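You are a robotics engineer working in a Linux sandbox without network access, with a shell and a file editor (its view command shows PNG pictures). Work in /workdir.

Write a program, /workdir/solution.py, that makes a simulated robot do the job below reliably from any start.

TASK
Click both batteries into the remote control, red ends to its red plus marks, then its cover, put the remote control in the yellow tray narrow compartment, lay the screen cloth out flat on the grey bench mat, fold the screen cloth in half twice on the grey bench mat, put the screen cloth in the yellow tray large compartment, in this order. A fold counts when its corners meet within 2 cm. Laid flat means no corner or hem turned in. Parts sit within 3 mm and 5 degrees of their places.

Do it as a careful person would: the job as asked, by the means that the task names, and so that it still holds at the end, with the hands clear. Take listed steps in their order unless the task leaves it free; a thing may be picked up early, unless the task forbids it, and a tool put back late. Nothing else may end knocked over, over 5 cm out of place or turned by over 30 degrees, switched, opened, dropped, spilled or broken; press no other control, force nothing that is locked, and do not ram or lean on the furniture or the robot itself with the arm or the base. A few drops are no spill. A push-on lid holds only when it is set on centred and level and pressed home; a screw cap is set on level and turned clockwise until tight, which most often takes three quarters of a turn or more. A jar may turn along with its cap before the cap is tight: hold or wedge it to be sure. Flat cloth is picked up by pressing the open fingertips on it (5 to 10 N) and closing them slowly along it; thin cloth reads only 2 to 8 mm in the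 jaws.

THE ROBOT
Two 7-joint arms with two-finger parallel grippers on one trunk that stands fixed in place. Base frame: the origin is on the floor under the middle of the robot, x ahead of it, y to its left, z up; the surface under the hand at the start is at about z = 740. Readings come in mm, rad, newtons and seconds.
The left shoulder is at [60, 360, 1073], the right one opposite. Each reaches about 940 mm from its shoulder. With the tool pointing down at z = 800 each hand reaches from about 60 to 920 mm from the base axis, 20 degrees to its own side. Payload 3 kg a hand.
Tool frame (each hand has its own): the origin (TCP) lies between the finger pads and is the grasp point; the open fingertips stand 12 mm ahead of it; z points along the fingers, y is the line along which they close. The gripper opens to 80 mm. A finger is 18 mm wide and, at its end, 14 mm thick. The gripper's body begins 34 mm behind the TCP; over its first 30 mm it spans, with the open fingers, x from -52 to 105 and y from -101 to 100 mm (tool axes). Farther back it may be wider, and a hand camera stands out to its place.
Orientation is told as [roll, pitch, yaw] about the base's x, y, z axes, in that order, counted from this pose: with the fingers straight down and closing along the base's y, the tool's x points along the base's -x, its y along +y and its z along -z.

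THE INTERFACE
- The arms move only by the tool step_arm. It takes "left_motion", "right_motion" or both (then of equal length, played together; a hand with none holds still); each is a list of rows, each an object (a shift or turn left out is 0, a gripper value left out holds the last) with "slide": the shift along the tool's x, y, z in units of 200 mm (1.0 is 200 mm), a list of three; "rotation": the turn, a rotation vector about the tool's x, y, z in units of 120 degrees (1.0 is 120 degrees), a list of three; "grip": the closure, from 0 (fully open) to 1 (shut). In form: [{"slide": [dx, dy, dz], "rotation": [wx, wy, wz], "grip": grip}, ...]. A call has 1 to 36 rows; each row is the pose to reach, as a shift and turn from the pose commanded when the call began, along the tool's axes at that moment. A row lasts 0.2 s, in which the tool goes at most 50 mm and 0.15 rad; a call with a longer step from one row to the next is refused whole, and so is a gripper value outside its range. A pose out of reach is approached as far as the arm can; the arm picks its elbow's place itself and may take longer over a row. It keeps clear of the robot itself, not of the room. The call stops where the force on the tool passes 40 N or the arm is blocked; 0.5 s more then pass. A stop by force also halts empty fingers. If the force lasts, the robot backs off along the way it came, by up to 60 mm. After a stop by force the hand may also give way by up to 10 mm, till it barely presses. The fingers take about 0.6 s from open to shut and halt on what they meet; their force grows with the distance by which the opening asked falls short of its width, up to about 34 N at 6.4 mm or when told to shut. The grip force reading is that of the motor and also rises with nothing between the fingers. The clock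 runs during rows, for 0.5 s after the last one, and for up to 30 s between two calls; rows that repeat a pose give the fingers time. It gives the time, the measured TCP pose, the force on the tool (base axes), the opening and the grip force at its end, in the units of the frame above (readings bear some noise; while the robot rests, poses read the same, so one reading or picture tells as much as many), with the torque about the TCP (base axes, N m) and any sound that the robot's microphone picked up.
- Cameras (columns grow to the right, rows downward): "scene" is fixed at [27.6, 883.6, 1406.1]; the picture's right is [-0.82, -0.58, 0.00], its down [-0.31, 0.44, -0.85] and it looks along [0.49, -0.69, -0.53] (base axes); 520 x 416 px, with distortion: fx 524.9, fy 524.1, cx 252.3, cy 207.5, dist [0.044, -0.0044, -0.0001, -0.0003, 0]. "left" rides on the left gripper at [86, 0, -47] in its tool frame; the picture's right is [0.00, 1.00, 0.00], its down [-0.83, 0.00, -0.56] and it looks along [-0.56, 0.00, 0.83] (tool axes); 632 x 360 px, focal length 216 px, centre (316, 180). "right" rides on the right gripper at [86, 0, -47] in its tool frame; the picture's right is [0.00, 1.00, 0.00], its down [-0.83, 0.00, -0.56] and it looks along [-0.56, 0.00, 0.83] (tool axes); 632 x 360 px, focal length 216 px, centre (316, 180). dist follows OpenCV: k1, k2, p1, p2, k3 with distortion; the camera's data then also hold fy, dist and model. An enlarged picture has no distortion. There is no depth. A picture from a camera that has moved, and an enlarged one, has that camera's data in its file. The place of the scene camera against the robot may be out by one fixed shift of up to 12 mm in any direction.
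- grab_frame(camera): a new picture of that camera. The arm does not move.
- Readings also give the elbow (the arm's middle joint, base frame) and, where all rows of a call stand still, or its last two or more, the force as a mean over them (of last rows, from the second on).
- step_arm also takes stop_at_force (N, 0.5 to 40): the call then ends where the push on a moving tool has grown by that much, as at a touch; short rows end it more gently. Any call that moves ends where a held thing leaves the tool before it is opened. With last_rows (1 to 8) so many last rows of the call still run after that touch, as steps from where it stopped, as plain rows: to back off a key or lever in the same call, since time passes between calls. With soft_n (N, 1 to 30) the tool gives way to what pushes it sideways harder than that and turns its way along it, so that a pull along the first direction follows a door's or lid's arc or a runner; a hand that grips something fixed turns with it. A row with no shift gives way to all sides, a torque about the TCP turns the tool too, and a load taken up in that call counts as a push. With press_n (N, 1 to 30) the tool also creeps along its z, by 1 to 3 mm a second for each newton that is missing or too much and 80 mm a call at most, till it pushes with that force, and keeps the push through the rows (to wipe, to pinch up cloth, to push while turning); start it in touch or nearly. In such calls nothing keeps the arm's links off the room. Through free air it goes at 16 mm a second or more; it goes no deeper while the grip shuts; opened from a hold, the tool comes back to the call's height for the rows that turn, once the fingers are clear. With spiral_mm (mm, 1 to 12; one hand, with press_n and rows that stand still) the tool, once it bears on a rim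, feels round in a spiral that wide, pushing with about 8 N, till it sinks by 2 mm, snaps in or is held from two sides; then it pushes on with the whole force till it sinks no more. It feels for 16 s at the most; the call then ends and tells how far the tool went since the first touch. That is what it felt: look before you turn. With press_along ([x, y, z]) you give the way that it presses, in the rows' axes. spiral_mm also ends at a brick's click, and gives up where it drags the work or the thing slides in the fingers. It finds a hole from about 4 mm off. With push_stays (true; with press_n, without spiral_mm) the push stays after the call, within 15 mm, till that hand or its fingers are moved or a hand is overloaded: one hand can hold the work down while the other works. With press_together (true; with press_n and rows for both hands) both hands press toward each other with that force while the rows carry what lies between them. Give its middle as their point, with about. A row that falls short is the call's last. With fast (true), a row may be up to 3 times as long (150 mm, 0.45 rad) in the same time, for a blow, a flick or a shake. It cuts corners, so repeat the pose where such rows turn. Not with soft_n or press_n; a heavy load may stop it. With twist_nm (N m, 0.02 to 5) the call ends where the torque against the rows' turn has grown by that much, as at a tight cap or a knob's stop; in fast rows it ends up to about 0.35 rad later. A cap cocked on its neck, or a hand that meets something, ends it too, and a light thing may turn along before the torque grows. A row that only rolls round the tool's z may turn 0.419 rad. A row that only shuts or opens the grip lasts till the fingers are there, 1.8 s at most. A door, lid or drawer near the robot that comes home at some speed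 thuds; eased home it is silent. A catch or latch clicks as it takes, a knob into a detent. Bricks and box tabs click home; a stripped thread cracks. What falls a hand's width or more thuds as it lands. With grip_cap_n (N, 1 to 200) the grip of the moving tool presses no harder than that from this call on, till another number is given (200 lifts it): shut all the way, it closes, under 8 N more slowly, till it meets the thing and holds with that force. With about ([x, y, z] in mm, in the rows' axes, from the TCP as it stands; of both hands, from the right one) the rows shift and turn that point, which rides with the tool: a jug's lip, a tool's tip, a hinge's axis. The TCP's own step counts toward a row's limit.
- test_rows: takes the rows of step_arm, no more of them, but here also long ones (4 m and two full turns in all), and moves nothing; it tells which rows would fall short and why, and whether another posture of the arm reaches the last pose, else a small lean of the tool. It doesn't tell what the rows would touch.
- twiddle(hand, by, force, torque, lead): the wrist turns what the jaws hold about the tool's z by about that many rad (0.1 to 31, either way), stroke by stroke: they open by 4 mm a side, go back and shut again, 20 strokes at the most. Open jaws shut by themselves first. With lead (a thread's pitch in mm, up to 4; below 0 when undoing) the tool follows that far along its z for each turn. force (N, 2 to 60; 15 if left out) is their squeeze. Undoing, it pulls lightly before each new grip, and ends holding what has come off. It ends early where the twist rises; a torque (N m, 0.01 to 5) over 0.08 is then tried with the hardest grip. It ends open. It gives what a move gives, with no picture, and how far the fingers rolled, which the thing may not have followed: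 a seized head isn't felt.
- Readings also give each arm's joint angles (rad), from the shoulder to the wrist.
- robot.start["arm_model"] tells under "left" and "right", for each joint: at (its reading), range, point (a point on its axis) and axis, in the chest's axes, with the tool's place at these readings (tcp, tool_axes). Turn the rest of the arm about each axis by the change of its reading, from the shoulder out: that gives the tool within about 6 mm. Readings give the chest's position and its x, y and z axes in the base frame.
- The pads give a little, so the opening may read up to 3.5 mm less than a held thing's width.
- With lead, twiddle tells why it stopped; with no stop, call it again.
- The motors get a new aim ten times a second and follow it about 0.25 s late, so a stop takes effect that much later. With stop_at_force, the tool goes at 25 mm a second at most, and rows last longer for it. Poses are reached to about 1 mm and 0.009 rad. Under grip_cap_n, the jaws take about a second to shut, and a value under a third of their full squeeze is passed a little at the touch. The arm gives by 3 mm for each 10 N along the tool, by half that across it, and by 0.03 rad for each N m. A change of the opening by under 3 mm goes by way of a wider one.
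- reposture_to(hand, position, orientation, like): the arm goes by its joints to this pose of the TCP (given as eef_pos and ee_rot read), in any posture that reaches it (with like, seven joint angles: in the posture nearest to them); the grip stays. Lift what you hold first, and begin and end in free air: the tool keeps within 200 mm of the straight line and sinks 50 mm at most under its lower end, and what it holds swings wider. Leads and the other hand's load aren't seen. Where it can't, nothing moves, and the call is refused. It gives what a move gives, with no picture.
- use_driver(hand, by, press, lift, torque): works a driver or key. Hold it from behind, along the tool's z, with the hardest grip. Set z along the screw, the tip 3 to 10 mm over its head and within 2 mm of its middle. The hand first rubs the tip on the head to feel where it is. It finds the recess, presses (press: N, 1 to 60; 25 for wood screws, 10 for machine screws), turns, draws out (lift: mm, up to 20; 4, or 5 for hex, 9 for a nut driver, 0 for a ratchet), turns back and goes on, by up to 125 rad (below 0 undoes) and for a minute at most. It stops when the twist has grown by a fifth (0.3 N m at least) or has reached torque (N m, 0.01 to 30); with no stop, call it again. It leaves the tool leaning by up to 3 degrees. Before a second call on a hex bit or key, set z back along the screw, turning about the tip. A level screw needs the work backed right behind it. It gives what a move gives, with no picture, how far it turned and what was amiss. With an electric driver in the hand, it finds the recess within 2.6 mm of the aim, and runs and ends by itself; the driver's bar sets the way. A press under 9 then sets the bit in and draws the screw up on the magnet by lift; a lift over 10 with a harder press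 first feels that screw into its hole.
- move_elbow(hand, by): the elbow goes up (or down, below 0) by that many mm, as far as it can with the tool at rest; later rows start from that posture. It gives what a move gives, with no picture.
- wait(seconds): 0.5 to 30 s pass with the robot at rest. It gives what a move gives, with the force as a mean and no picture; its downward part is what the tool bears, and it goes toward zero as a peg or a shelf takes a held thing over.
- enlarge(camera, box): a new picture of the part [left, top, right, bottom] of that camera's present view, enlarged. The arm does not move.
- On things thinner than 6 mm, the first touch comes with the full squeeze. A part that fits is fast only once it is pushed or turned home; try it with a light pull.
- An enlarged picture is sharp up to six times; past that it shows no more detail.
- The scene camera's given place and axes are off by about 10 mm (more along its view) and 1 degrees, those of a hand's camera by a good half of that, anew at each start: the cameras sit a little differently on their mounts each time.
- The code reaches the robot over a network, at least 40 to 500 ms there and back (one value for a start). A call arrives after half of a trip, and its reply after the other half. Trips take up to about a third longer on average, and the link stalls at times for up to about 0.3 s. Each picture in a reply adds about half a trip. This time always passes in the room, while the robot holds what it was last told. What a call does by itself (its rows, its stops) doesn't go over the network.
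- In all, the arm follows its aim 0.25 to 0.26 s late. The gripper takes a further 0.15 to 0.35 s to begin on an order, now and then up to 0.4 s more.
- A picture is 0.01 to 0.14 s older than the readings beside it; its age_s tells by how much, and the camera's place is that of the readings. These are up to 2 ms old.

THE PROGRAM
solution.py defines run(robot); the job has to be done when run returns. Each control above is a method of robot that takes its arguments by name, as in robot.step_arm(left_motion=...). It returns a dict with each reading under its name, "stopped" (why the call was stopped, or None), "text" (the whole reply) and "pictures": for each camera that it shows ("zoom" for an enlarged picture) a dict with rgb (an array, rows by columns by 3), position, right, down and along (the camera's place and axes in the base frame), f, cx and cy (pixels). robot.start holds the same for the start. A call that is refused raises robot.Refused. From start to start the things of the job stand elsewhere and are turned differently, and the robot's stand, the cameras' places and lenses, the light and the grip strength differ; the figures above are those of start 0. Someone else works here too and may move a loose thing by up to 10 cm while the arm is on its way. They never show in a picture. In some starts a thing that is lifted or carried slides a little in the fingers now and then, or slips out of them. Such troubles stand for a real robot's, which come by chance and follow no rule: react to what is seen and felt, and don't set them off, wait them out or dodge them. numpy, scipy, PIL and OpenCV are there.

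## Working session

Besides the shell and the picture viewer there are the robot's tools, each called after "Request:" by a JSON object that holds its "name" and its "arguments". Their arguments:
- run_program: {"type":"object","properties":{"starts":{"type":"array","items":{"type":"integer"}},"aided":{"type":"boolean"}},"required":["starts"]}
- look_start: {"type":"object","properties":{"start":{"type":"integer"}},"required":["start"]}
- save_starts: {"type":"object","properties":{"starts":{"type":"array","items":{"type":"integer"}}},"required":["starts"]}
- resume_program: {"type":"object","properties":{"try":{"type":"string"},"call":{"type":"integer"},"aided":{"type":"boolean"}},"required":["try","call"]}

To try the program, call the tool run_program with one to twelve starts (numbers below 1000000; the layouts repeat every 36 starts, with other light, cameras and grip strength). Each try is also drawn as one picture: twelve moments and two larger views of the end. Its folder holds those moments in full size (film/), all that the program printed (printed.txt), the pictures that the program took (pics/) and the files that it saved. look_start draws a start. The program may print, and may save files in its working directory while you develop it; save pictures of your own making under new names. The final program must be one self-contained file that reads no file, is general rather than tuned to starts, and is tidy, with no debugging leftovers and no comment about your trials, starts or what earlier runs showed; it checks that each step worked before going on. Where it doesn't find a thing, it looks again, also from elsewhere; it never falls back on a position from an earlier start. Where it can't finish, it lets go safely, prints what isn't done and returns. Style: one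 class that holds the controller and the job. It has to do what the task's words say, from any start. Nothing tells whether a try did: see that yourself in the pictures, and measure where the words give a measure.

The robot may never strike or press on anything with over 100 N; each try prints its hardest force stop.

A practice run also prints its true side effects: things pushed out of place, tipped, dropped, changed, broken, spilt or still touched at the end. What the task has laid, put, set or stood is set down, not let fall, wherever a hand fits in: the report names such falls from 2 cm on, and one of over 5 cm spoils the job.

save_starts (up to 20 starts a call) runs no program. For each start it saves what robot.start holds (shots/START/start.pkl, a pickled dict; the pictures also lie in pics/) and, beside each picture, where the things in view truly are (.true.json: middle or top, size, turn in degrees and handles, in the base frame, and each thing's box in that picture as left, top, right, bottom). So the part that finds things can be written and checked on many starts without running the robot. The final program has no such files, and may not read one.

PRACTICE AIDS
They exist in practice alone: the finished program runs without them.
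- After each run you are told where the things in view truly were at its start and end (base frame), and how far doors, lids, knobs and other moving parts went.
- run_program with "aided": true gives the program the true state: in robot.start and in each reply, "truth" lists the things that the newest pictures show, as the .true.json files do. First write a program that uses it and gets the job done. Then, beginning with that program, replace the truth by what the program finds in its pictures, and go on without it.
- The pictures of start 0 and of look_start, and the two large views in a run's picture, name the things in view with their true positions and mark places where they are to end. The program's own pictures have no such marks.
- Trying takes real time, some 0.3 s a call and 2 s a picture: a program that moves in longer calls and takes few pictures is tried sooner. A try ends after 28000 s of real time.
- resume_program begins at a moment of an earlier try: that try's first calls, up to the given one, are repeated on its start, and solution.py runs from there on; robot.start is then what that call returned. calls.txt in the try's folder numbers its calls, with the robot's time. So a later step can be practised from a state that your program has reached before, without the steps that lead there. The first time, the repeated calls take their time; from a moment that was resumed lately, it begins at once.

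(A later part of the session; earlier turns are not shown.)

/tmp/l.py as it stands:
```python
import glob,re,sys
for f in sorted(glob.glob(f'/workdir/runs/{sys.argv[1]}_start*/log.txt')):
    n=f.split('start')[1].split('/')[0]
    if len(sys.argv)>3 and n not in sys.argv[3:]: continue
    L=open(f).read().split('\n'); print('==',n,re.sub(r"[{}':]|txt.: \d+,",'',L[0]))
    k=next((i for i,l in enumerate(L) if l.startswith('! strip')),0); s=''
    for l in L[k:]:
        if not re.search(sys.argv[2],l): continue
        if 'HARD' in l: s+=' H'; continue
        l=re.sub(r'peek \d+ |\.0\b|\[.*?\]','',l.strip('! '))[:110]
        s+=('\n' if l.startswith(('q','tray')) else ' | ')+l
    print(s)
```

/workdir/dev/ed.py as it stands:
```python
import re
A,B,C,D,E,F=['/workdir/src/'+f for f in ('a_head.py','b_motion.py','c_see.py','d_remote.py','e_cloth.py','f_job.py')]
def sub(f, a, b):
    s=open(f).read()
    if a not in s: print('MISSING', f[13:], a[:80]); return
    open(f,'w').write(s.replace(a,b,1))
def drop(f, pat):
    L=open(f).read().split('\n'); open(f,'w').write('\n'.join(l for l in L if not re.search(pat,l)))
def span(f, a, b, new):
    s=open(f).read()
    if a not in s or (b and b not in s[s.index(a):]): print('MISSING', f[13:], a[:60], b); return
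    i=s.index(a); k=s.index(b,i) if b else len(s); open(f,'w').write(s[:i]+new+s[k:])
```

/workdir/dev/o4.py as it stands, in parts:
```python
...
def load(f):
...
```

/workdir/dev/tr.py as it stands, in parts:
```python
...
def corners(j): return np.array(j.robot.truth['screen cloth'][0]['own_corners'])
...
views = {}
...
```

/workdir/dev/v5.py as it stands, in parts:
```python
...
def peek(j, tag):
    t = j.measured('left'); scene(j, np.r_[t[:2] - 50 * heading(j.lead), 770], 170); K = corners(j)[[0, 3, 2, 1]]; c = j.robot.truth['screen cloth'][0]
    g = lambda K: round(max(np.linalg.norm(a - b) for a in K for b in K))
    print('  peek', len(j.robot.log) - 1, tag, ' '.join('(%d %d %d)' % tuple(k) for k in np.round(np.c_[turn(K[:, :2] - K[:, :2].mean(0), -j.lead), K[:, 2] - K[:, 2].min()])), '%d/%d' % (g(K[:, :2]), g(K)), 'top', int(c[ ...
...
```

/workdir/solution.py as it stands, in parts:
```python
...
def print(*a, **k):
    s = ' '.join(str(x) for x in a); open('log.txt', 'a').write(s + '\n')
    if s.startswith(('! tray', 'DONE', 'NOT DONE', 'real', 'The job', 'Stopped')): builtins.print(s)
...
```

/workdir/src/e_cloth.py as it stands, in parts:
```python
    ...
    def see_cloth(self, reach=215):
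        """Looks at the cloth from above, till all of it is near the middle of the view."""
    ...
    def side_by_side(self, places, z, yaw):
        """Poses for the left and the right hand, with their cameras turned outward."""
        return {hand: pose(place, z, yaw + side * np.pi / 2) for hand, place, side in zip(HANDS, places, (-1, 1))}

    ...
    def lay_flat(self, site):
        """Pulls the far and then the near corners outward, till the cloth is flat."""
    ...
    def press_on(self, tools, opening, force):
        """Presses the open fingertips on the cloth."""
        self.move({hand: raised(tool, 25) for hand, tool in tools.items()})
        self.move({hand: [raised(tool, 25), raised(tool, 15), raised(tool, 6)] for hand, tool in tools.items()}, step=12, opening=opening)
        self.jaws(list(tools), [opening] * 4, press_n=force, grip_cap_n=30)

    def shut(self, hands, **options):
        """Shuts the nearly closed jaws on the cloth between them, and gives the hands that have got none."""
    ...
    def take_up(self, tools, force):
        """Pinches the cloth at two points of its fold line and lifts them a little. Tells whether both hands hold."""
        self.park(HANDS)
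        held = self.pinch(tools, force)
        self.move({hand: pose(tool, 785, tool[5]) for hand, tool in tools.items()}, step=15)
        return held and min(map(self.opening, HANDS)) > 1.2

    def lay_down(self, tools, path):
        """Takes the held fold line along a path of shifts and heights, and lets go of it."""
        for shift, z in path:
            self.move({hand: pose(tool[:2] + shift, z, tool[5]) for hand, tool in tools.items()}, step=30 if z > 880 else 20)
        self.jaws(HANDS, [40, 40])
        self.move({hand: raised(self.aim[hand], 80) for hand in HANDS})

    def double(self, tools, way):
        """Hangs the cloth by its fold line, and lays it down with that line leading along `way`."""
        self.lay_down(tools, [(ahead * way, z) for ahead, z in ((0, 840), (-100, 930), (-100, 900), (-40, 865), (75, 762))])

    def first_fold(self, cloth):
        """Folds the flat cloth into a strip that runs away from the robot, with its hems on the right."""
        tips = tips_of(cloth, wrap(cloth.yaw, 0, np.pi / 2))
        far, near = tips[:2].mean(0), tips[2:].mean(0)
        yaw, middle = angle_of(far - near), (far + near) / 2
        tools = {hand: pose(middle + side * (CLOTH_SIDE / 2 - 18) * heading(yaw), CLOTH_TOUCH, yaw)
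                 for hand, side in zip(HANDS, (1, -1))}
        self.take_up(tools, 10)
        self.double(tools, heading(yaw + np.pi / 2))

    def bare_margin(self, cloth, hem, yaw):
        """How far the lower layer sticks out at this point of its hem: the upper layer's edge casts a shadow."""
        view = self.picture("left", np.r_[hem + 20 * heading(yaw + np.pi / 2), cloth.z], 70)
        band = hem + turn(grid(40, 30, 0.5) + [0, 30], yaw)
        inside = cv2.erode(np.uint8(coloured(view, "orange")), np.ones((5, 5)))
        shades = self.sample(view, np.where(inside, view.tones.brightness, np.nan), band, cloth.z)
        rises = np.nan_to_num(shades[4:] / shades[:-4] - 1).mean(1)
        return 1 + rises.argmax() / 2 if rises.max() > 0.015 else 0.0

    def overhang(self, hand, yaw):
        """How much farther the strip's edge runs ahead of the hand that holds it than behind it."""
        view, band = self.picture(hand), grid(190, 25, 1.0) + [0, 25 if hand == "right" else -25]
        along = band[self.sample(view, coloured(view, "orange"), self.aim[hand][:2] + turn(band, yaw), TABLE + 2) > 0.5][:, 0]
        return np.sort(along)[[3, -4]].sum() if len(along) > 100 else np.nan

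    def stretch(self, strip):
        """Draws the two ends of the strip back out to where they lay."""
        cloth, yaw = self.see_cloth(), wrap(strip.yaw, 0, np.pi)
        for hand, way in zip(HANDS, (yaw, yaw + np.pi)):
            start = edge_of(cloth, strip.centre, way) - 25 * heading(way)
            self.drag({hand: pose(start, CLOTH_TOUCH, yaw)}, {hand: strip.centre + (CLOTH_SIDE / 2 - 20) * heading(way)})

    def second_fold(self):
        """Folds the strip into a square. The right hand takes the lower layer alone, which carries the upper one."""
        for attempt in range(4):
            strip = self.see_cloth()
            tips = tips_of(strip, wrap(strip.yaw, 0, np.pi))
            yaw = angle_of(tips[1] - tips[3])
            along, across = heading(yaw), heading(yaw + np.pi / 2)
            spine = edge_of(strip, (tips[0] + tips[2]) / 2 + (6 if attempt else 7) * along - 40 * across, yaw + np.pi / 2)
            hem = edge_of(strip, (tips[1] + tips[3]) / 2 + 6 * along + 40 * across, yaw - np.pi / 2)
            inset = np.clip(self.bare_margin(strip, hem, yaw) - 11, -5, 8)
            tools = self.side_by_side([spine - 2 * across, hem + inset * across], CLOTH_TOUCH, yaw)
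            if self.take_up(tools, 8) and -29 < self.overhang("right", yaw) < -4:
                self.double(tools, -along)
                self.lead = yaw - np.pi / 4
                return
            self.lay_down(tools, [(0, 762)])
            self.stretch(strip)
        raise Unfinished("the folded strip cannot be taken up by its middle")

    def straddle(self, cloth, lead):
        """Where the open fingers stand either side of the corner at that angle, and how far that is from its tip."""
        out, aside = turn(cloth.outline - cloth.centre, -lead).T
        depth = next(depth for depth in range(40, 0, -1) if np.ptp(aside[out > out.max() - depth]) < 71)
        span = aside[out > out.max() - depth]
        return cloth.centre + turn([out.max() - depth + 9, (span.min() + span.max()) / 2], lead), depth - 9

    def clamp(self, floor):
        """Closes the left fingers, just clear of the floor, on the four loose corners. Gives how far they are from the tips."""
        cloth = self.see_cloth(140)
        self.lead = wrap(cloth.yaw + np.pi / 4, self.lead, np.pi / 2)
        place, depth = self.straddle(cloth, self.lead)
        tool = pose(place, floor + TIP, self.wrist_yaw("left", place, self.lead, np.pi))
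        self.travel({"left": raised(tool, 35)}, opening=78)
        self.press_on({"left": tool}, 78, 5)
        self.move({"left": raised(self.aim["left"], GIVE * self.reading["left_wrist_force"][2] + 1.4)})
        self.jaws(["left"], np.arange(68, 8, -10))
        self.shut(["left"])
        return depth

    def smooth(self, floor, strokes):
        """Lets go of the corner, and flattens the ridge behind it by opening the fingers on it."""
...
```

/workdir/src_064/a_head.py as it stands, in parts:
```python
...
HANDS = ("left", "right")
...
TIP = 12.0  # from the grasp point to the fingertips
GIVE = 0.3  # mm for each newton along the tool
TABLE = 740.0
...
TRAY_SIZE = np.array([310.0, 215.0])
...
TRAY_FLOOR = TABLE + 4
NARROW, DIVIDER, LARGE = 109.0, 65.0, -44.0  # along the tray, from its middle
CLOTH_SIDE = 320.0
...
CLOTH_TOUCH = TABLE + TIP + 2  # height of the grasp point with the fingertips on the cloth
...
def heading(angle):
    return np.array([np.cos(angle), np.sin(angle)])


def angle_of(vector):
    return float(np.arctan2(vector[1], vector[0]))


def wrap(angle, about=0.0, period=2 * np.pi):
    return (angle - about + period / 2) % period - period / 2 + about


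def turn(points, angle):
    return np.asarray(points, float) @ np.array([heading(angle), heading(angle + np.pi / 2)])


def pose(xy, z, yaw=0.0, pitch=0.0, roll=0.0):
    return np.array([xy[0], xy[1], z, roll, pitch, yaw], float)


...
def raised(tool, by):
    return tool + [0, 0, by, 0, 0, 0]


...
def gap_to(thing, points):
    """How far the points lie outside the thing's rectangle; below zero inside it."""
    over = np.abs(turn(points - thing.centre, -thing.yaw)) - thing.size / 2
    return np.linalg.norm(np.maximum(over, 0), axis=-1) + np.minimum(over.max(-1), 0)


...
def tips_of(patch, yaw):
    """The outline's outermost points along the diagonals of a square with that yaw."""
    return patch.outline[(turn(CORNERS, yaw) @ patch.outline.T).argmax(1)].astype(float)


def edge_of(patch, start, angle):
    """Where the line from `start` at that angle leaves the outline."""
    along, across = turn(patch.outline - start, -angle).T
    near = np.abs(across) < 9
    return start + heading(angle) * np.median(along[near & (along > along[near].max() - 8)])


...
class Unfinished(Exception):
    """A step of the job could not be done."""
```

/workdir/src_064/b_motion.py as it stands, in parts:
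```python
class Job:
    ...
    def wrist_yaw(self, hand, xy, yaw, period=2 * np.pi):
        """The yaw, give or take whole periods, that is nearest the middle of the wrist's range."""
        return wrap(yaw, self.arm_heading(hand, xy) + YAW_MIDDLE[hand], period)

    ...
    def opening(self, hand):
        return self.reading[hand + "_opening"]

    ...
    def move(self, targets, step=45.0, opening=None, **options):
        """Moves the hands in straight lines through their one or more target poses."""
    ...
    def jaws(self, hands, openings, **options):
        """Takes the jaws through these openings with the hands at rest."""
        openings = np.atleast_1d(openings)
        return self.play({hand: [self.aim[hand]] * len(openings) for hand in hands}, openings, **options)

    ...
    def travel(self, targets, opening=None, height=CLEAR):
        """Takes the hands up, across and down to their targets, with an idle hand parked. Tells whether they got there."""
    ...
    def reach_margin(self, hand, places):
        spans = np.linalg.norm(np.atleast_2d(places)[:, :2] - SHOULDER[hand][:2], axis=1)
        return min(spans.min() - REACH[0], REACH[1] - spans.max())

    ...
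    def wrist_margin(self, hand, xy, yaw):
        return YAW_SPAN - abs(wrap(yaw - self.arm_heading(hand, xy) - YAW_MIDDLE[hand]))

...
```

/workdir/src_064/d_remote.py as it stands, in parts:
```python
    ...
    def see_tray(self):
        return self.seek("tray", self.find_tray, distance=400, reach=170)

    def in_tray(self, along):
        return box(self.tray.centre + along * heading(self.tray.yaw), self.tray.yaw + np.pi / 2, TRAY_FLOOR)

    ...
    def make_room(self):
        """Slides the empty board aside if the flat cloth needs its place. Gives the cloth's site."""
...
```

```bash
cd /workdir && python3 /tmp/l.py 069 '^! |overhang|HARD|shut|NOT|peek' | sed -E 's/ top / t/g; s/ \| shut/ S/g; s/ 0\.([0-9]+) / /g' | sed -E 's/^q (\([^)]*\) ){4}max ([0-9]+)/q\2/' | awk '/^==/{sub(/V .*/,"")}1' | python3 -c "
import sys,re
first=True
for l in sys.stdin:
    l=l.rstrip()
    l=re.sub(r'(\(-?\d+ -?\d+ -?\d+\) ){4}','',l)
    print(l,end='\n' if l.startswith(' |') or l.startswith('q') else '')
"
```

```text
== 5187 | strip (6 10) (5 0)  S 6.5/28 2/35 | overhang -17 L -14 K
q36  S 3.8/35 | free 6/16 t763 | s14 14/14 t761 0.26
q14  S 5.4/33 | free 21/57 t824 | s70 133/137 t830 | s12 108/113 t780 0.23
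q108  S 5.4/33 | free 108/113 t785 | s14 110/114 t777 0.23
q110  H S 0/28 | free 105/108 t780 | s42 98/100 t774 0.23
q98  S 1.9/35 | free 102/103 t774 | s14 108/111 t774 0.23
== 5226 | strip (6 9) (3 -1)  H S 3.3/28 2.1/33 | overhang -21 L -29 K
q39  S 2.7/33 | free 21/23 t764 | s14 21/22 t764 0.27
q21  S 4.8/33 | free 17/22 t783 | s42 12/17 t777 0.22
q12  S 6.7/25 | free 8/24 t782 | s14 14/15 t775 0.24
q14  S 6.8/25 | free 11/16 t784 | s95 12/13 t773 | s42 16/16 t772 0.22
q16  S 0.1/25 | free 16/16 t772 | s14 15/15 t773 0.23
== 5267 | strip (6 8) (5 -1)  S 7.2/28 2.2/33 | overhang -14 L -34 K
q20  S 6.9/10 | free 14/21 t769 | s14 10/17 t768 0.26
q10  S 5.2/29 | free 14/21 t780 | s95 18/21 t771 | s42 20/22 t768 0.26
q20  S 5.3/24 | free 12/19 t766 | s14 14/15 t768 0.26
q14  S 5.8/17 | free 11/18 t779 | s70 15/18 t772 | s12 14/14 t771 0.23
q14  S 0/26 | free 14/14 t771 | s14 14/15 t771 0.24
== 5308 | strip (7 7) (6 0)  S 3.1/30 2.5/15 | overhang -14 L -10 K
q20  S 4.9/25 | free 11/18 t763 | s14 10/12 t762 0.26
q10  S 6/25 | free 11/23 t789 | s70 19/23 t777 | s12 22/23 t779 0.23
q22  S 7.5/24 | free 15/17 t784 | s14 17/17 t781 0.23
q17  S 6.3/26 | free 22/24 t786 | s42 17/17 t777 0.22
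q17  H S 0/22 | free 17/17 t777 | s14 17/17 t776 0.23
== 5345 | strip (8 7) (7 -1)  S 1.8/26 2.5/14 | overhang -13 L -14 K
q15  S 4.1/17 | free 9/14 t777 | s14 10/13 t776 0.26
q10  S 5.2/29 | free 17/25 t784 | s42 18/20 t780 0.22
q18  H S 0/20 | free 18/20 t780 | s14 22/22 t780 0.22
q22  H S 0/22 | free 25/25 t780 | s95 24/25 t779 | s42 21/22 t781 0.2
q21  S 9.4/28 | free 19/19 t795 | s14 19/20 t789 0.19
== 5383 | strip (7 8) (4 -1)  S 3.2/30 2.4/15 | overhang -13 L -18 K
q22  S 4.9/30 | free 6/18 t766 | s14 6/10 t761 0.26
q6  S 6.9/11 | free 7/24 t780 | s95 8/16 t775 | s42 14/16 t769 0.24
q14  S 5.3/30 | free 5/22 t773 | s14 8/14 t767 0.25
q8  S 6.3/30 | free 10/16 t779 | s70 12/18 t767 | s12 13/13 t767 0.24
q13  S 0/24 | free 13/13 t767 | s14 12/12 t767 0.24
== 5424 | strip (6 7) (5 -1)  S 7.4/26 2.3/32 | overhang -17 L -38 K
q57  S 4.2/32 | free 28/29 t764 | s14 39/39 t764 0.27
q39  S 5.7/20 | free 29/29 t782 | s70 30/32 t772 | s12 33/34 t773 0.24
q33  H S 0.2/25 | free 33/34 t773 | s14 32/32 t774 0.24
q32  H S 0.1/23 | free 24/30 t774 | s42 23/30 t774 0.23
q23  S 8/26 | free 22/34 t781 | s14 24/33 t776 0.23
== 5461 | strip (7 8) (6 2)  S 6.6/29 2.2/37 | overhang -8 L -18 K
q5  S 2.9/33 | free 13/13 t773 | s14 4/10 t773 0.26
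q4  S 5/31 | free 9/18 t781 | s42 9/15 t772 0.25
q9  S 6.1/32 | free 23/25 t771 | s14 23/23 t771 0.25
q23  S 7.1/29 | free 16/16 t779 | s95 12/12 t775 | s42 13/14 t774 0.25
q13  S 6.1/31 | free 10/10 t774 | s14 12/12 t774 0.25
== 5499 | strip (5 7) (4 -1)  S 7.2/28 2.4/25 | overhang -10 L -30 K
q24  S 5.4/24 | free 11/15 t762 | s14 14/15 t762 0.26
q14  S 6.4/25 | free 14/19 t779 | s95 18/19 t766 | s42 16/17 t767 0.24
q16  S 0/33 | free 17/18 t767 | s14 16/17 t767 0.24
q16  S 0/33 | free 16/17 t774 | s70 15/16 t768 | s12 14/14 t773 0.24
q14  S 0.1/9 | free 14/14 t773 | s14 14/15 t773 0.24
== 5539 | strip (7 7) (6 2)  S 7.6/17 2.5/14 | overhang -5 L -19 K
q14  S 4.5/27 | free 15/18 t787 | s14 15/16 t787 0.25
q15  S 5/19 | free 19/22 t783 | s70 13/14 t783 | s12 12/13 t783 0.24
q12  S 5.3/28 | free 23/24 t782 | s14 30/30 t782 0.24
q30  H H S 4.8/27 | free 31/35 t785 | s42 38/39 t785 0.23
q38  S 4.7/23 | free 39/41 t784 | s14 44/44 t784 0.24
== 5579 | strip (7 9) (6 -3)  S 2.3/4 2.3/9 | overhang -10 L -11 K
q16  S 4/21 | free 18/25 t780 | s14 19/20 t780 0.25
q19  S 4.5/21 | free 21/21 t785 | s42 17/17 t782 0.22
q17  S 6.4/17 | free 22/23 t782 | s14 20/20 t782 0.23
q20  S 6.6/8 | free 20/21 t785 | s95 21/22 t777 | s42 22/22 t778 0.22
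q22  S 6.3/8 | free 23/23 t777 | s14 26/26 t777 0.22
== 5586 | strip (6 9) (4 -1)  S 7.1/21 2/24 | overhang -15 L -31 K
q25  S 4.6/25 | free 11/18 t766 | s14 11/13 t761 0.26
q11  S 6.1/30 | free 11/20 t784 | s95 14/15 t770 | s42 18/19 t770 0.23
q18  S 6.2/31 | free 7/16 t775 | s14 13/14 t771 0.24
q13  H S 0/10 | free 13/13 t771 | s70 7/14 t768 | s12 9/18 t768 0.23
q9  S 11/23 | free 21/24 t781 | s14 33/34 t775 0.23
```

```bash
cd /workdir; grep -h "peek\|^! q\|overhang" runs/069_start5187/log.txt | head -7; grep -h "peek\|^! q\|overhang" runs/069_start5424/log.txt | head -5;  ls runs/069_start5187/pics | grep png | tr '\n' ' '; python3 - <<'E'
import cv2,glob,numpy as np,json
fs=sorted(glob.glob('/workdir/runs/069_start5187/pics/*_zoom.png'))
sc=[f for f in fs if json.load(open(f[:-3]+'json'))['position'][2]>1350]
gs=sorted(glob.glob('/workdir/runs/069_start5424/pics/*_zoom.png'))
s2=[f for f in gs if json.load(open(f[:-3]+'json'))['position'][2]>1350]
i=gs.index(s2[0])
ims=[sc[2],sc[3],gs[i-1],s2[1]]
ims=[cv2.resize(cv2.imread(f),(600,450)) for f in ims]
cv2.imwrite('/workdir/v/a.png',np.vstack([np.hstack(ims[:2]),np.hstack(ims[2:])]))
E
```

```text
  overhang -17 L -14 K [-149, -140, 133, 121] 
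! q (7 -17) (-1 -9) (-3 9) (-3 17) max 36 [166. 162.]
  peek 112 free (3 -1 0) (-1 -3 13) (-2 3 9) (0 0 16) 6/16 top 763 0.26
  peek 117 s14 (4 -7 0) (-1 -1 7) (-1 6 5) (-2 2 8) 14/14 top 761 0.26
! q (4 -6) (-1 -1) (-2 6) (-2 2) max 14 [162. 161.]
  peek 135 free (2 -3 0) (0 -8 3) (0 -1 2) (-2 13 55) 21/57 top 824 0.21
  peek 140 s70 (33 13 1) (29 -1 0) (33 10 2) (-95 -22 34) 133/137 top 830 0.21
  overhang -17 L -38 K [-151, -140, 135, 131] 
! q (0 -34) (14 -5) (-7 22) (-7 18) max 57 [178. 159.]
  peek 115 free (4 -15 0) (10 -8 14) (-8 11 1) (-5 11 8) 28/29 top 764 0.27
  peek 120 s14 (1 -22 0) (12 -8 3) (-7 16 1) (-6 14 3) 39/39 top 764 0.27
! q (0 -22) (12 -8) (-6 17) (-5 14) max 39 [175. 154.]
000_left.png 000_right.png 000_scene.png 002_left.png 003_right.png 004_zoom.png 008_zoom.png 010_zoom.png 013_zoom.png 015_zoom.png 018_zoom.png 022_zoom.png 026_zoom.png 028_zoom.png 031_zoom.png 033_zoom.png 036_zoom.png 039_zoom.png 043_zoom.png 058_zoom.png 073_zoom.png 097_zoom.png 098_zoom.png 109_right.png 110_left.png 124_zoom.png 136_scene.png 137_zoom.png 142_zoom.png 147_zoom.png 149_zoom.png 164_zoom.png 170_zoom.png 175_zoom.png 178_zoom.png 191_zoom.png 196_zoom.png 199_zoom.png 213_zoom.png 218_zoom.png 221_zoom.png 233_zoom.png 239_zoom.png 
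```

View /workdir/v/a.png

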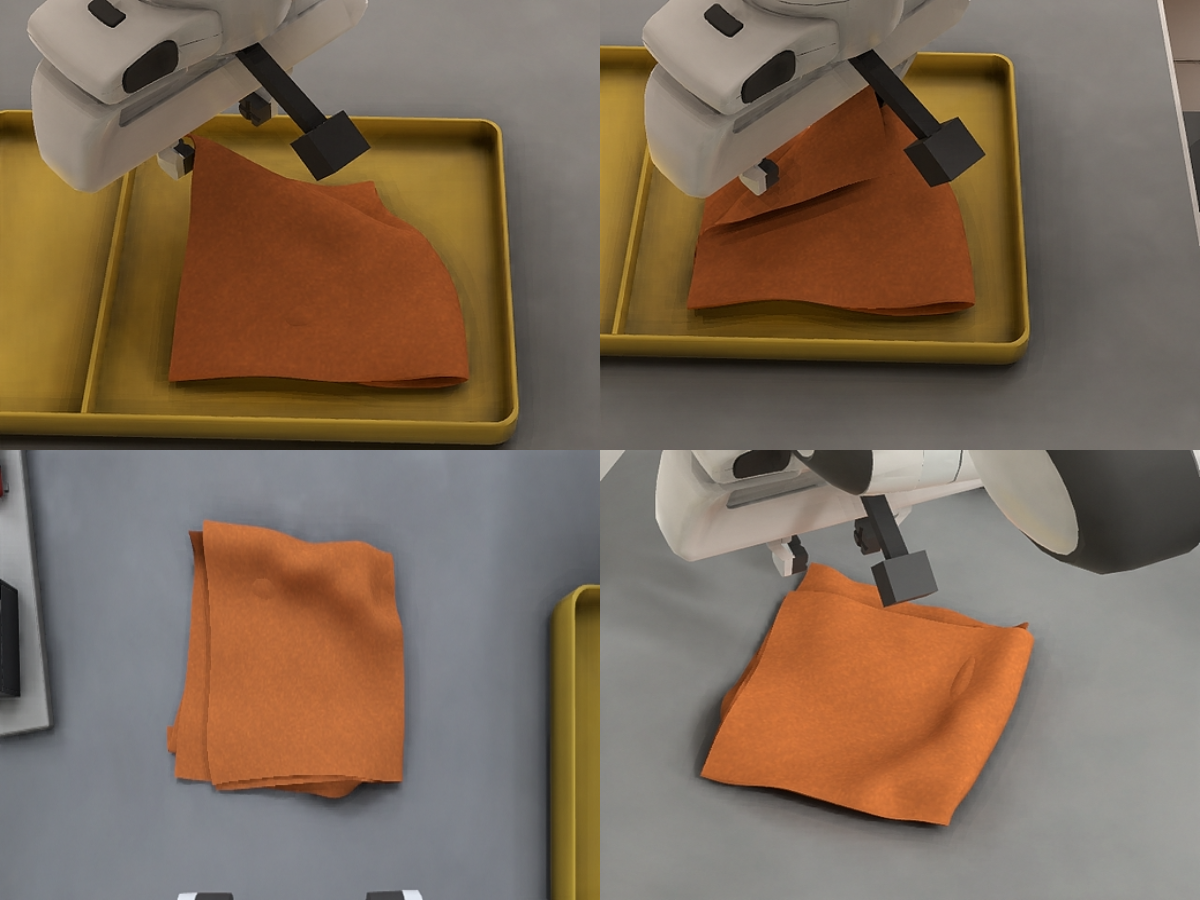

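```bash
cd /workdir && cat dev/ld.py | head -20; cat > /tmp/q.py <<'E'
exec(open('/workdir/dev/ld.py').read())
import glob
rows=[]
for run in ('067','068','069'):
  for f in sorted(glob.glob(f'/workdir/runs/{run}_start*/views.pkl')):
    v=pickle.load(open(f,'rb'))
    for tag,(c,K,lens) in v.items():
        if not tag.startswith(('q','tray')): continue
        if run=='069' and tag not in('q','q1','q2'): continue
        lead=wrap(c.yaw+np.pi/4,angle_of(K.mean(0)-c.centre),np.pi/2)
        out,aside=turn(c.outline-c.centre,-lead).T
        w=[np.ptp(aside[out>out.max()-d]) for d in (10,18,26)]
        g=max(np.linalg.norm(a-b) for a in K for b in K); T=turn(K,-lead)
        rows.append((round(g),round(np.ptp(T[:,1])),round(np.ptp(T[:,0])),'T' if c.centre[1]>280 and tag in('tray','q2') else 'm',np.round(np.array(w)-[20,36,52]).astype(int).tolist(),round(c.area**.5)))
for k in 'mT':
  R=sorted(r for r in rows if r[3]==k); print(k,len(R))
  print(' | '.join('%d t%d r%d:%d,%d,%d a%d'%(r[0],r[1],r[2],*r[4],r[5]) for r in R))
E
python3 /tmp/q.py
```

```text
import sys, pickle, glob, numpy as np, cv2
src=''.join(open(f).read() for f in sorted(glob.glob('/workdir/src/*.py')))
exec(src.split('\ndef run(robot)')[0])
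def mk():
    st=pickle.load(open('/workdir/shots/0/start.pkl','rb'))
    return Job(SimpleNamespace(start=st))
def sheet(ims,cols,scale=1,name='/workdir/v/a.png'):
    ims=[cv2.resize(np.dstack([i]*3) if i.ndim==2 else i,None,fx=scale,fy=scale,interpolation=cv2.INTER_AREA) for i in ims]
    h=max(i.shape[0] for i in ims); w=max(i.shape[1] for i in ims); rows=-(-len(ims)//cols)
    S=np.zeros((rows*h,cols*w,3),np.uint8)
    for k,i in enumerate(ims): S[k//cols*h:k//cols*h+i.shape[0],k%cols*w:k%cols*w+i.shape[1]]=i
    cv2.imwrite(name,S[:,:,::-1])
import json
def view_from(png, hand):
    d=json.load(open(png[:-3]+'json')); v=SimpleNamespace(hand=hand)
    axes=np.array([d['right'],d['down'],d['along']]).T@CAMERA_AXES.T
    v.tool=np.r_[np.array(d['position'])-axes@CAMERA_PLACE,Rotation.from_matrix(axes@TOOL_DOWN).as_euler('xyz')]
    v.rgb=cv2.imread(png)[:,:,::-1].copy(); v.focal=d['f']; v.centre=np.array([d['cx'],d['cy']])-.5; v.tones=tones_of(v.rgb); return v
m 72
4 t4 r3:1,-1,-3 a160 | 5 t4 r5:5,5,4 a162 | 6 t5 r5:4,0,-4 a161 | 7 t6 r4:2,-1,-1 a162 | 7 t6 r6:2,-1,-7 a160 | 8 t7 r5:3,0,-4 a162 | 9 t7 r9:2,1,-4 a143 | 10 t5 r9:1,1,-1 a162 | 10 t6 r10:3,0,-3 a162 | 10 t7 r9:1,0,-4 a161 | 10 t8 r6:2,-1,-4 a161 | 11 t9 r8:-1,-6,-7 a161 | 12 t8 r9:1,-2,-5 a159 | 13 t8 r13:1,-6,-9 a161 | 13 t9 r10:-4,-8,-11 a162 | 13 t12 r9:2,-1,-5 a141 | 14 t7 r14:-3,-9,-16 a162 | 14 t11 r11:-1,-7,-14 a160 | 14 t12 r6:4,-2,-4 a161 | 14 t12 r9:9,8,7 a158 | 14 t12 r11:4,3,2 a163 | 15 t9 r14:8,6,5 a164 | 15 t10 r12:2,-1,-2 a158 | 15 t13 r8:6,2,-2 a161 | 16 t9 r13:-5,-10,-15 a159 | 16 t14 r13:10,9,8 a162 | 17 t14 r14:5,-1,-11 a147 | 17 t17 r8:13,9,6 a165 | 18 t12 r14:-2,-6,-9 a159 | 18 t17 r10:4,1,1 a159 | 18 t18 r3:8,1,-4 a155 | 19 t9 r17:-1,-3,-4 a160 | 19 t10 r16:2,-1,-2 a161 | 19 t17 r9:13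,12,9 a165 | 19 t19 r6:15,12,8 a163 | 20 t18 r10:6,5,1 a163 | 20 t19 r7:13,10,6 a164 | 21 t10 r19:-3,-9,-15 a161 | 21 t20 r7:15,13,9 a164 | 22 t21 r8:14,9,6 a164 | 22 t22 r8:22,23,19 a164 | 23 t21 r17:-3,1,-4 a163 | 24 t20 r13:4,-1,-7 a160 | 24 t21 r12:9,6,4 a165 | 24 t22 r9:11,7,5 a165 | 25 t22 r11:9,6,3 a164 | 25 t23 r14:4,8,6 a163 | 26 t23 r12:9,7,2 a166 | 26 t24 r9:15,11,7 a166 | 27 t24 r16:7,7,6 a158 | 27 t27 r10:14,11,9 a162 | 28 t21 r19:2,3,3 a163 | 28 t26 r11:15,11,7 a164 | 28 t26 r12:19,16,13 a164 | 28 t26 r13:6,8,7 a162 | 28 t27 r12:20,19,15 a162 | 28 t28 r21:11,2,0 a157 | 29 t25 r23:4,4,11 a146 | 30 t26 r15:12,9,5 a162 | 31 t26 r16:2,6,1 a164 | 31 t27 r15:2,9,5 a164 | 31 t28 r14:8,13,8 a167 | 32 t28 r16:10,9,4 a163 | 36 t29 r20:2,7,2 a164 | 36 t35 r10:23,17,12 a164 | 37 t32 r19:3,9,3 a164 | 37 t33 r19:1,12,8 a165 | 39 t34 r19:3,1,6 a164 | 39 t39 r18:1,4,0 a163 | 40 t40 r9:24,23,19 a165 | 40 t40 r19:5,7,-4 a154 | 57 t56 r21:12,9,8 a166
T 36
6 t4 r6:5,4,2 a158 | 7 t7 r4:3,3,0 a155 | 8 t7 r8:1,0,-3 a163 | 9 t7 r6:2,-1,-1 a165 | 9 t8 r6:-1,-6,-11 a163 | 11 t10 r11:-2,-7,-10 a161 | 12 t7 r11:-3,-5,-7 a152 | 12 t9 r12:1,-1,-4 a156 | 13 t13 r7:2,1,-2 a157 | 14 t9 r10:4,1,-1 a159 | 14 t13 r9:3,-1,-5 a158 | 16 t7 r15:1,-3,-4 a148 | 16 t11 r13:-1,-6,-13 a155 | 16 t12 r11:-1,-4,-9 a156 | 16 t14 r8:2,-2,-5 a155 | 17 t10 r13:-2,-11,-16 a159 | 17 t12 r15:-1,-4,-6 a152 | 17 t17 r6:2,-3,-7 a158 | 17 t17 r13:1,-3,-9 a154 | 18 t11 r16:2,-3,-5 a152 | 18 t17 r7:6,3,-2 a154 | 19 t19 r8:7,2,-1 a161 | 20 t13 r17:-4,-10,-15 a162 | 22 t6 r21:2,-1,-6 a157 | 22 t20 r12:12,6,1 a158 | 22 t22 r10:12,5,-4 a153 | 23 t23 r9:10,3,4 a144 | 23 t23 r22:2,-2,-7 a155 | 27 t14 r25:-1,-5,-14 a156 | 27 t16 r27:7,2,-5 a157 | 30 t29 r19:3,8,1 a153 | 31 t13 r27:2,0,-4 a150 | 33 t28 r24:5,1,-9 a157 | 33 t33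 r11:22,13,5 a160 | 39 t29 r30:3,4,3 a146 | 108 t17 r108:6,3,-2 a155
```

```bash
cd /workdir && cat > /tmp/e.py <<'E'
exec(open('/workdir/dev/ed.py').read())
span(E,'    def first_fold','    def bare_margin','''    def first_fold(self, site):
        """Folds the flat cloth into a strip that runs away from the robot, with its hems on the right."""
        for _ in range(3):
            cloth = self.lay_flat(site)
            tips = tips_of(cloth, wrap(cloth.yaw, 0, np.pi / 2))
            far, near = tips[:2].mean(0), tips[2:].mean(0)
            yaw, middle = angle_of(far - near), (far + near) / 2
            tools = {hand: pose(middle + side * (CLOTH_SIDE / 2 - 18) * heading(yaw), CLOTH_TOUCH, yaw)
                     for hand, side in zip(HANDS, (1, -1))}
            if self.take_up(tools, 10):
                return self.double(tools, heading(yaw + np.pi / 2))
            self.lay_down(tools, [(0, 762)])
        raise Unfinished("the flat cloth cannot be taken up")

''')
span(E,'    def second_fold',None,'''    def second_fold(self):
        """Folds the strip into a square. The right hand takes the lower layer alone, which carries the upper one."""
        for attempt in range(4):
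            strip = self.see_cloth()
            if np.abs(strip.size - [CLOTH_SIDE, CLOTH_SIDE / 2]).max() > 35:
                raise Unfinished("the first fold has not come out even")
            tips = tips_of(strip, wrap(strip.yaw, 0, np.pi))
            yaw = angle_of(tips[1] - tips[3])
            along, across = heading(yaw), heading(yaw + np.pi / 2)
            spine = edge_of(strip, (tips[0] + tips[2]) / 2 + (5 if attempt else 6.5) * along - 40 * across, yaw + np.pi / 2)
            hem = edge_of(strip, (tips[1] + tips[3]) / 2 + 6 * along + 40 * across, yaw - np.pi / 2)
            inset = np.clip(self.bare_margin(strip, hem, yaw) - 11, -5, 8)
            tools = self.side_by_side([spine - 2 * across, hem + inset * across], CLOTH_TOUCH, yaw)
            if self.take_up(tools, 8):
                left, right = (self.overhang(hand, yaw) for hand in HANDS)
                if -26 - 3 * attempt < right < -4 + attempt and left + right > -49 - 6 * attempt:
                    self.lead = yaw - np.pi / 4
                    return self.double(tools, -along)
            self.lay_down(tools, [(0, 762)])
            self.stretch(strip)
        raise Unfinished("the folded cloth cannot be taken up by its middle")

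    def see_square(self):
        """Looks at the twice folded cloth. Gives it with its outline measured from the tip of its loose corners."""
        cloth = self.see_cloth(140)
        if np.abs(cloth.size - CLOTH_SIDE / 2).max() > 40:
            raise Unfinished("the cloth does not lie folded in a square")
        self.lead = wrap(cloth.yaw + np.pi / 4, self.lead, np.pi / 2)
        out, cloth.aside = turn(cloth.outline - cloth.centre, -self.lead).T
        cloth.tip, cloth.depths = out.max(), out.max() - out
        return cloth

    def clamp(self, cloth):
        """Closes the left fingers, just clear of the mat, on the four loose corners. Gives how far they are from the tip."""
        depth = next(depth for depth in range(40, 0, -1) if np.ptp(cloth.aside[cloth.depths < depth]) < 71)
        span = cloth.aside[cloth.depths < depth]
        place = cloth.centre + turn([cloth.tip - depth + 9, (span.min() + span.max()) / 2], self.lead)
        tool = pose(place, TABLE + TIP, self.wrist_yaw("left", place, self.lead, np.pi))
        if not self.travel({"left": raised(tool, 35)}, opening=78):
            raise Unfinished("the folded cloth is out of reach")
        self.press_on({"left": tool}, 78, 5)
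        self.move({"left": raised(self.aim["left"], GIVE * self.reading["left_wrist_force"][2] + 1.4)})
        self.jaws(["left"], np.arange(68, 8, -10))
        self.shut(["left"])
        self.move({"left": raised(self.aim["left"], 5)})
        return depth - 9

    def smooth(self, floor, behind, start, end):
        """Lets go of the corners, and flattens the ridge behind them by opening the fingers on it."""
        grip, ahead = self.aim["left"].copy(), np.r_[heading(self.lead), 0, 0, 0, 0]
        self.jaws(["left"], [16, 28, 40, 52, 58, 58])
        self.move({"left": [raised(grip + out * ahead, up) for out, up in ((12, 8), (14, 20), (36, 28), (36, 60))]}, step=12)
        self.peek("free")
        tool = pose(grip - behind * ahead, floor + TIP + 2, grip[5])
        self.move({"left": [raised(tool, 62)] * 4}, opening=start)
        self.move({"left": tool}, step=10, stop_at_force=4)
        self.jaws(["left"], np.linspace(start, end, 5), press_n=3)
        self.move({"left": raised(tool, 58)}, step=15)
        self.peek("pat")

    def square_up(self):
        """Squeezes the four loose corners together, till they show as one that is no blunter than a right angle."""
        for squeezes in range(4):
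            cloth = self.see_square()
            excess = max(np.ptp(cloth.aside[cloth.depths < depth]) - 2 * depth for depth in (10, 18, 26))
            if excess < (-np.inf, 6, 9, 20)[squeezes]:
                return
            if squeezes < 3:
                self.clamp(cloth)
                self.smooth(TABLE, 14, 8, 36)
        raise Unfinished("the corners of the cloth do not meet")

    def fold_cloth(self):
        self.first_fold(self.make_room())
        self.second_fold()
        self.square_up()

    def carry_cloth(self, depth):
        """Hangs the cloth by the clamped corners, and lays it along a diagonal of the large compartment."""
        def merit(end):
            places = goal.centre + np.outer([10, 110], heading(end))
            wrist = min(self.wrist_margin("left", place, grip[5] + end - self.lead) for place in places)
            return min(self.reach_margin("left", places), 200 * wrist - 20, 40) - abs(wrap(end - self.lead))

        goal, grip = self.in_tray(LARGE), self.aim["left"].copy()
        end = max(goal.yaw + np.pi / 4 + np.arange(4) * np.pi / 2, key=merit)
        rest = goal.centre + (103 - depth) * heading(end)
        yaw = self.wrist_yaw("left", rest, grip[5] + end - self.lead)
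        up = [pose(grip[:2] - back * heading(self.lead), z, grip[5]) for back, z in ((0, 780), (50, 880), (70, 935))]
        down = [pose(rest - back * heading(end), z, yaw) for back, z in ((70, 935), (70, 870), (0, 763))]
        for way in up + down:
            self.move({"left": way}, step=19) or self.move({"left": way}, step=19)
        self.cloth, self.lead = goal, end
        self.smooth(TRAY_FLOOR, 42, 16, 60)

    def stow_cloth(self):
        for attempt in range(5):
            self.see_tray()
            cloth, compartment = self.see_square(), self.in_tray(LARGE)
            if np.abs(turn(cloth.outline - compartment.centre, -compartment.yaw)).max() < TRAY_SIZE[1] / 2 + 2:
                return
            if gap_to(self.tray, cloth.centre) < 0:
                break
            depth = self.clamp(cloth)
            if self.opening("left") > 4 - attempt:
                self.carry_cloth(depth)
            else:
                self.smooth(TABLE, 14, 8, 36)
        raise Unfinished("the cloth does not lie in the large compartment")
''')
sub(E,'''        for way in up + down:
            self.move({"left": way}, step=19) or self.move({"left": way}, step=19)
''','''        for way in (up, down):
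            if not self.move({"left": way}, step=19):
                self.move({"left": way[-1]}, step=19)
''')
E
python3 /tmp/e.py; for n in 2083 2254; do echo == $n; grep -v "^  shut\|is_flat\|^! " runs/061_start$n/log.txt | cut -c1-170 | head -48; done
```

```text
== 2083
  NOTE 14 left hand : row 6 (row 6: the arm is stretched; short by 9.0 mm and 0.052 rad)
  NOTE 17 left hand : row 17 (row 17: the arm is stretched; short by 28.0 mm and 0.035 rad)
  travel FAILED {'l': array([ 6.041e+02, -8.460e+01,  8.581e+02,  0.000e+00,  6.000e-01,
       -7.000e-01])} 
#31 fit_batteries t47 r73
  grasp r [ 361. -424.] 12.8 
  lower 0.5 
  press -0.6  snap
  grasp r [ 330. -405.] 12.6 
  lower 0.6 
  press -0.2  snap
#86 fit_cover t130 r198
  grasp r [ 404. -322.] 45.0 
  lower 9.5 
  poke [-0.7 -0.2] z9.3 F8 [  7. -11.] 
  poke [ 0.1 -2.1] z6.0 F0 [-34. -21.] 
  poke [-0.2 -1.6] z9.1 F6 [32. -4.] 
  poke [ 0.3 -2.5] z9.3 F6 [14.  1.] 
  poke [ 1.4 -1.9] z8.9 F8 [25. 19.] 
  poke [ 1.5 -1.4] z2.3 F0 [-22.  -2.] 
  press 0.1  snap
#119 stow_remote t176 r272
  grasp r [ 446. -409.] 45.4 
  lower -0.1 
  grasp l [300. 201.] 45.4 
  lower -0.1 
  grasp l [660. 271.] 59.5 FAILED 
  grasp l [660. 270.] 60.5 FAILED 
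  grasp l [660. 270.] 60.1 FAILED 
  grasp l [660. 270.] 60.4 FAILED 
  grasp l [660. 270.] 59.6 FAILED 
  grasp l [660. 270.] 60.1 FAILED 
NOT DONE the remote control does not go into the tray
#219 make_room t349 r527
  see_board <[411, -385] -122> 0.22 room 27 
#223 lay_flat t357 r540
  NOTE 225 left hand : row 15 (row 15: the arm is stretched; short by 35.0 mm and 0.035 rad)
  NOTE 227 left hand : row 15 (row 15: the arm is stretched; short by 33.0 mm and 0.035 rad)
  travel FAILED {'l': array([ 6.5150e+02, -1.7900e+01,  1.0508e+03,  0.0000e+00,  6.0000e-01,
        0.0000e+00])} 
  NOTE 240 left hand : row 3 (row 3: the arm is stretched; short by 24.0 mm and 0.105 rad)
  NOTE 242 left hand : row 15 (row 15: the arm is stretched; short by 30.0 mm and 0.035 rad)
  travel FAILED {'l': array([6.7200e+02, 2.7600e+01, 1.0508e+03, 0.0000e+00, 6.0000e-01,
       1.0000e-01])} 
#254 first_fold t421 r659
  HARD 259 {'left_motion': 4, 'right_motion': 4, 'press_n': 10, 'grip_cap_n': 30} stopped in row 4 (right hand): the
  HARD 260 {'left_motion': 5, 'right_motion': 5, 'press_n': 10} stopped in row 5 (right hand): the
  HARD 261 {'left_motion': 6, 'right_motion': 6, 'press_n': 10} stopped in row 4 (right hand): the
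== 2254
#29 fit_batteries t42 r66
  grasp r [547. -39.] 13.0 
  lower 6.9 
  press -0.5  snap
  grasp r [535. -74.] 13.2 
  lower 4.4 
  press -0.7  snap
#103 fit_cover t176 r304
  grasp r [437. -20.] 45.0 
  lower 17.4 
  poke [1.8 2.4] z10.6 F8 [-23. -31.] 
  poke [1.6 1.8] z10.9 F6 [-23. -24.] 
  poke [1.1 0.7] z10.8 F7 [-21. -25.] 
  poke [1.  0.3] z10.7 F8 [20. -8.] 
  poke [ 1.9 -0.5] z0.4 F-0 [-13.  48.] snap
  press -0.3 
#144 stow_remote t249 r410
  grasp l [514.  31.] 45.6 
  lower 0.9 
#168 make_room t298 r503
  see_board <[494, 2] -19> 0.15 room -21 
  push_board -109 85 
  see_board <[469, -80] -19> 0.16 room 15 
#179 lay_flat t322 r551
#206 first_fold t372 r650
#229 second_fold t428 r815
  bare_margin 10.5 
#276 square_up t515 r1081
  straddle 25 z755.7 F0.2 
#311 carry_cloth t577 r1209
  straddle 24 z755.8 F-0.4 
  stow_cloth [-16. -65.] 3 
#328 restore_board t611 r1328
  see_board <[467, -79] -19> 0.14 room 15 
  HARD 334 {'right_motion': 13, 'stop_at_force': 20} stopped in row 5 (right hand): the
  push_board 71 85 
  see_board <[471, -66] -19> 0.14 room 8 
  HARD 343 {'right_motion': 11, 'stop_at_force': 20} stopped in row 6 (right hand): the
  push_board 71 72 
  see_board <[478, -49] -18> 0.16 room 2 
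  push_board 71 54 
  see_board <[479, -47] -18> 0.16 room -0 
  HARD 361 {'right_motion': 8, 'stop_at_force': 20} stopped in row 4 (right hand): the
  push_board 71 51 
  see_board <[481, -39] -19> 0.14 room -4 
  push_board 71 43 
NOT DONE the board does not slide back
#371 withdraw t685 r1433
```

```bash
cd /workdir && sed -n '330,337p' runs/061_start2254/calls.txt | cut -c1-260; ls runs/061_start2083/pics | grep png | sed -n '38,52p' | tr '\n' ' '; ls runs/061_start2254/pics | grep png | tail -6 | tr '\n' ' '; ls runs/061_start2254/film | tr '\n' ' '; grep -n "" runs/061_start2083/calls.txt | sed -n '150,166p' | cut -c1-100
```

```text
330 617.3 s step_arm
331 617.4 s enlarge
332 620.6 s step_arm
333 622.8 s step_arm
334 624.8 s step_arm
335 626.0 s step_arm
336 627.1 s step_arm
337 629.5 s step_arm
187_zoom.png 189_zoom.png 199_zoom.png 201_zoom.png 211_zoom.png 213_zoom.png 223_zoom.png 225_zoom.png 235_zoom.png 237_zoom.png 247_zoom.png 249_zoom.png 260_zoom.png 266_zoom.png 278_zoom.png 395_zoom.png 397_zoom.png 404_zoom.png 406_zoom.png 414_zoom.png 416_zoom.png 00_0s.png 01_24s.png 02_63s.png 03_89s.png 04_115s.png 05_166s.png 06_211s.png 07_295s.png 08_366s.png 09_458s.png 10_635s.png 11_689s.png 150:150 248.3 s step_arm
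151:151 249.3 s step_arm
152:152 250.1 s step_arm
153:153 252.2 s step_arm
154:154 252.3 s enlarge
155:155 255.3 s step_arm
156:156 255.4 s enlarge
157:157 256.6 s step_arm
158:158 256.7 s enlarge
159:159 260.0 s step_arm
160:160 261.2 s step_arm
161:161 262.9 s step_arm
162:162 264.5 s step_arm
163:163 266.1 s step_arm
164:164 267.0 s step_arm
165:165 267.8 s step_arm
166:166 269.9 s step_arm
```

```bash
cd /workdir && python3 - <<'E'
import cv2,numpy as np
fs=['runs/061_start2083/pics/187_zoom.png','runs/061_start2083/pics/189_zoom.png','runs/061_start2254/pics/395_zoom.png','runs/061_start2254/film/10_635s.png']
ims=[cv2.resize(cv2.imread(f),(600,400)) for f in fs]
cv2.imwrite('/workdir/v/a.png',np.vstack([np.hstack(ims[:2]),np.hstack(ims[2:])]))
E
cat runs/061_start2083/pics/189_zoom.json | tr -d ' \n' | cut -c1-300; ls runs/061_start2083
```

```text
{"position":[670.3,284.5,954.2],"right":[-0.3452,0.9385,0.0021],"down":[0.9385,0.3452,0.0052],"along":[0.0042,0.0038,-1.0],"f":412.2,"cx":307.4,"cy":220.1,"age_s":0.04}
calls.txt
film
film.png
log.txt
pics
printed.txt
solution.py
views.pkl
```

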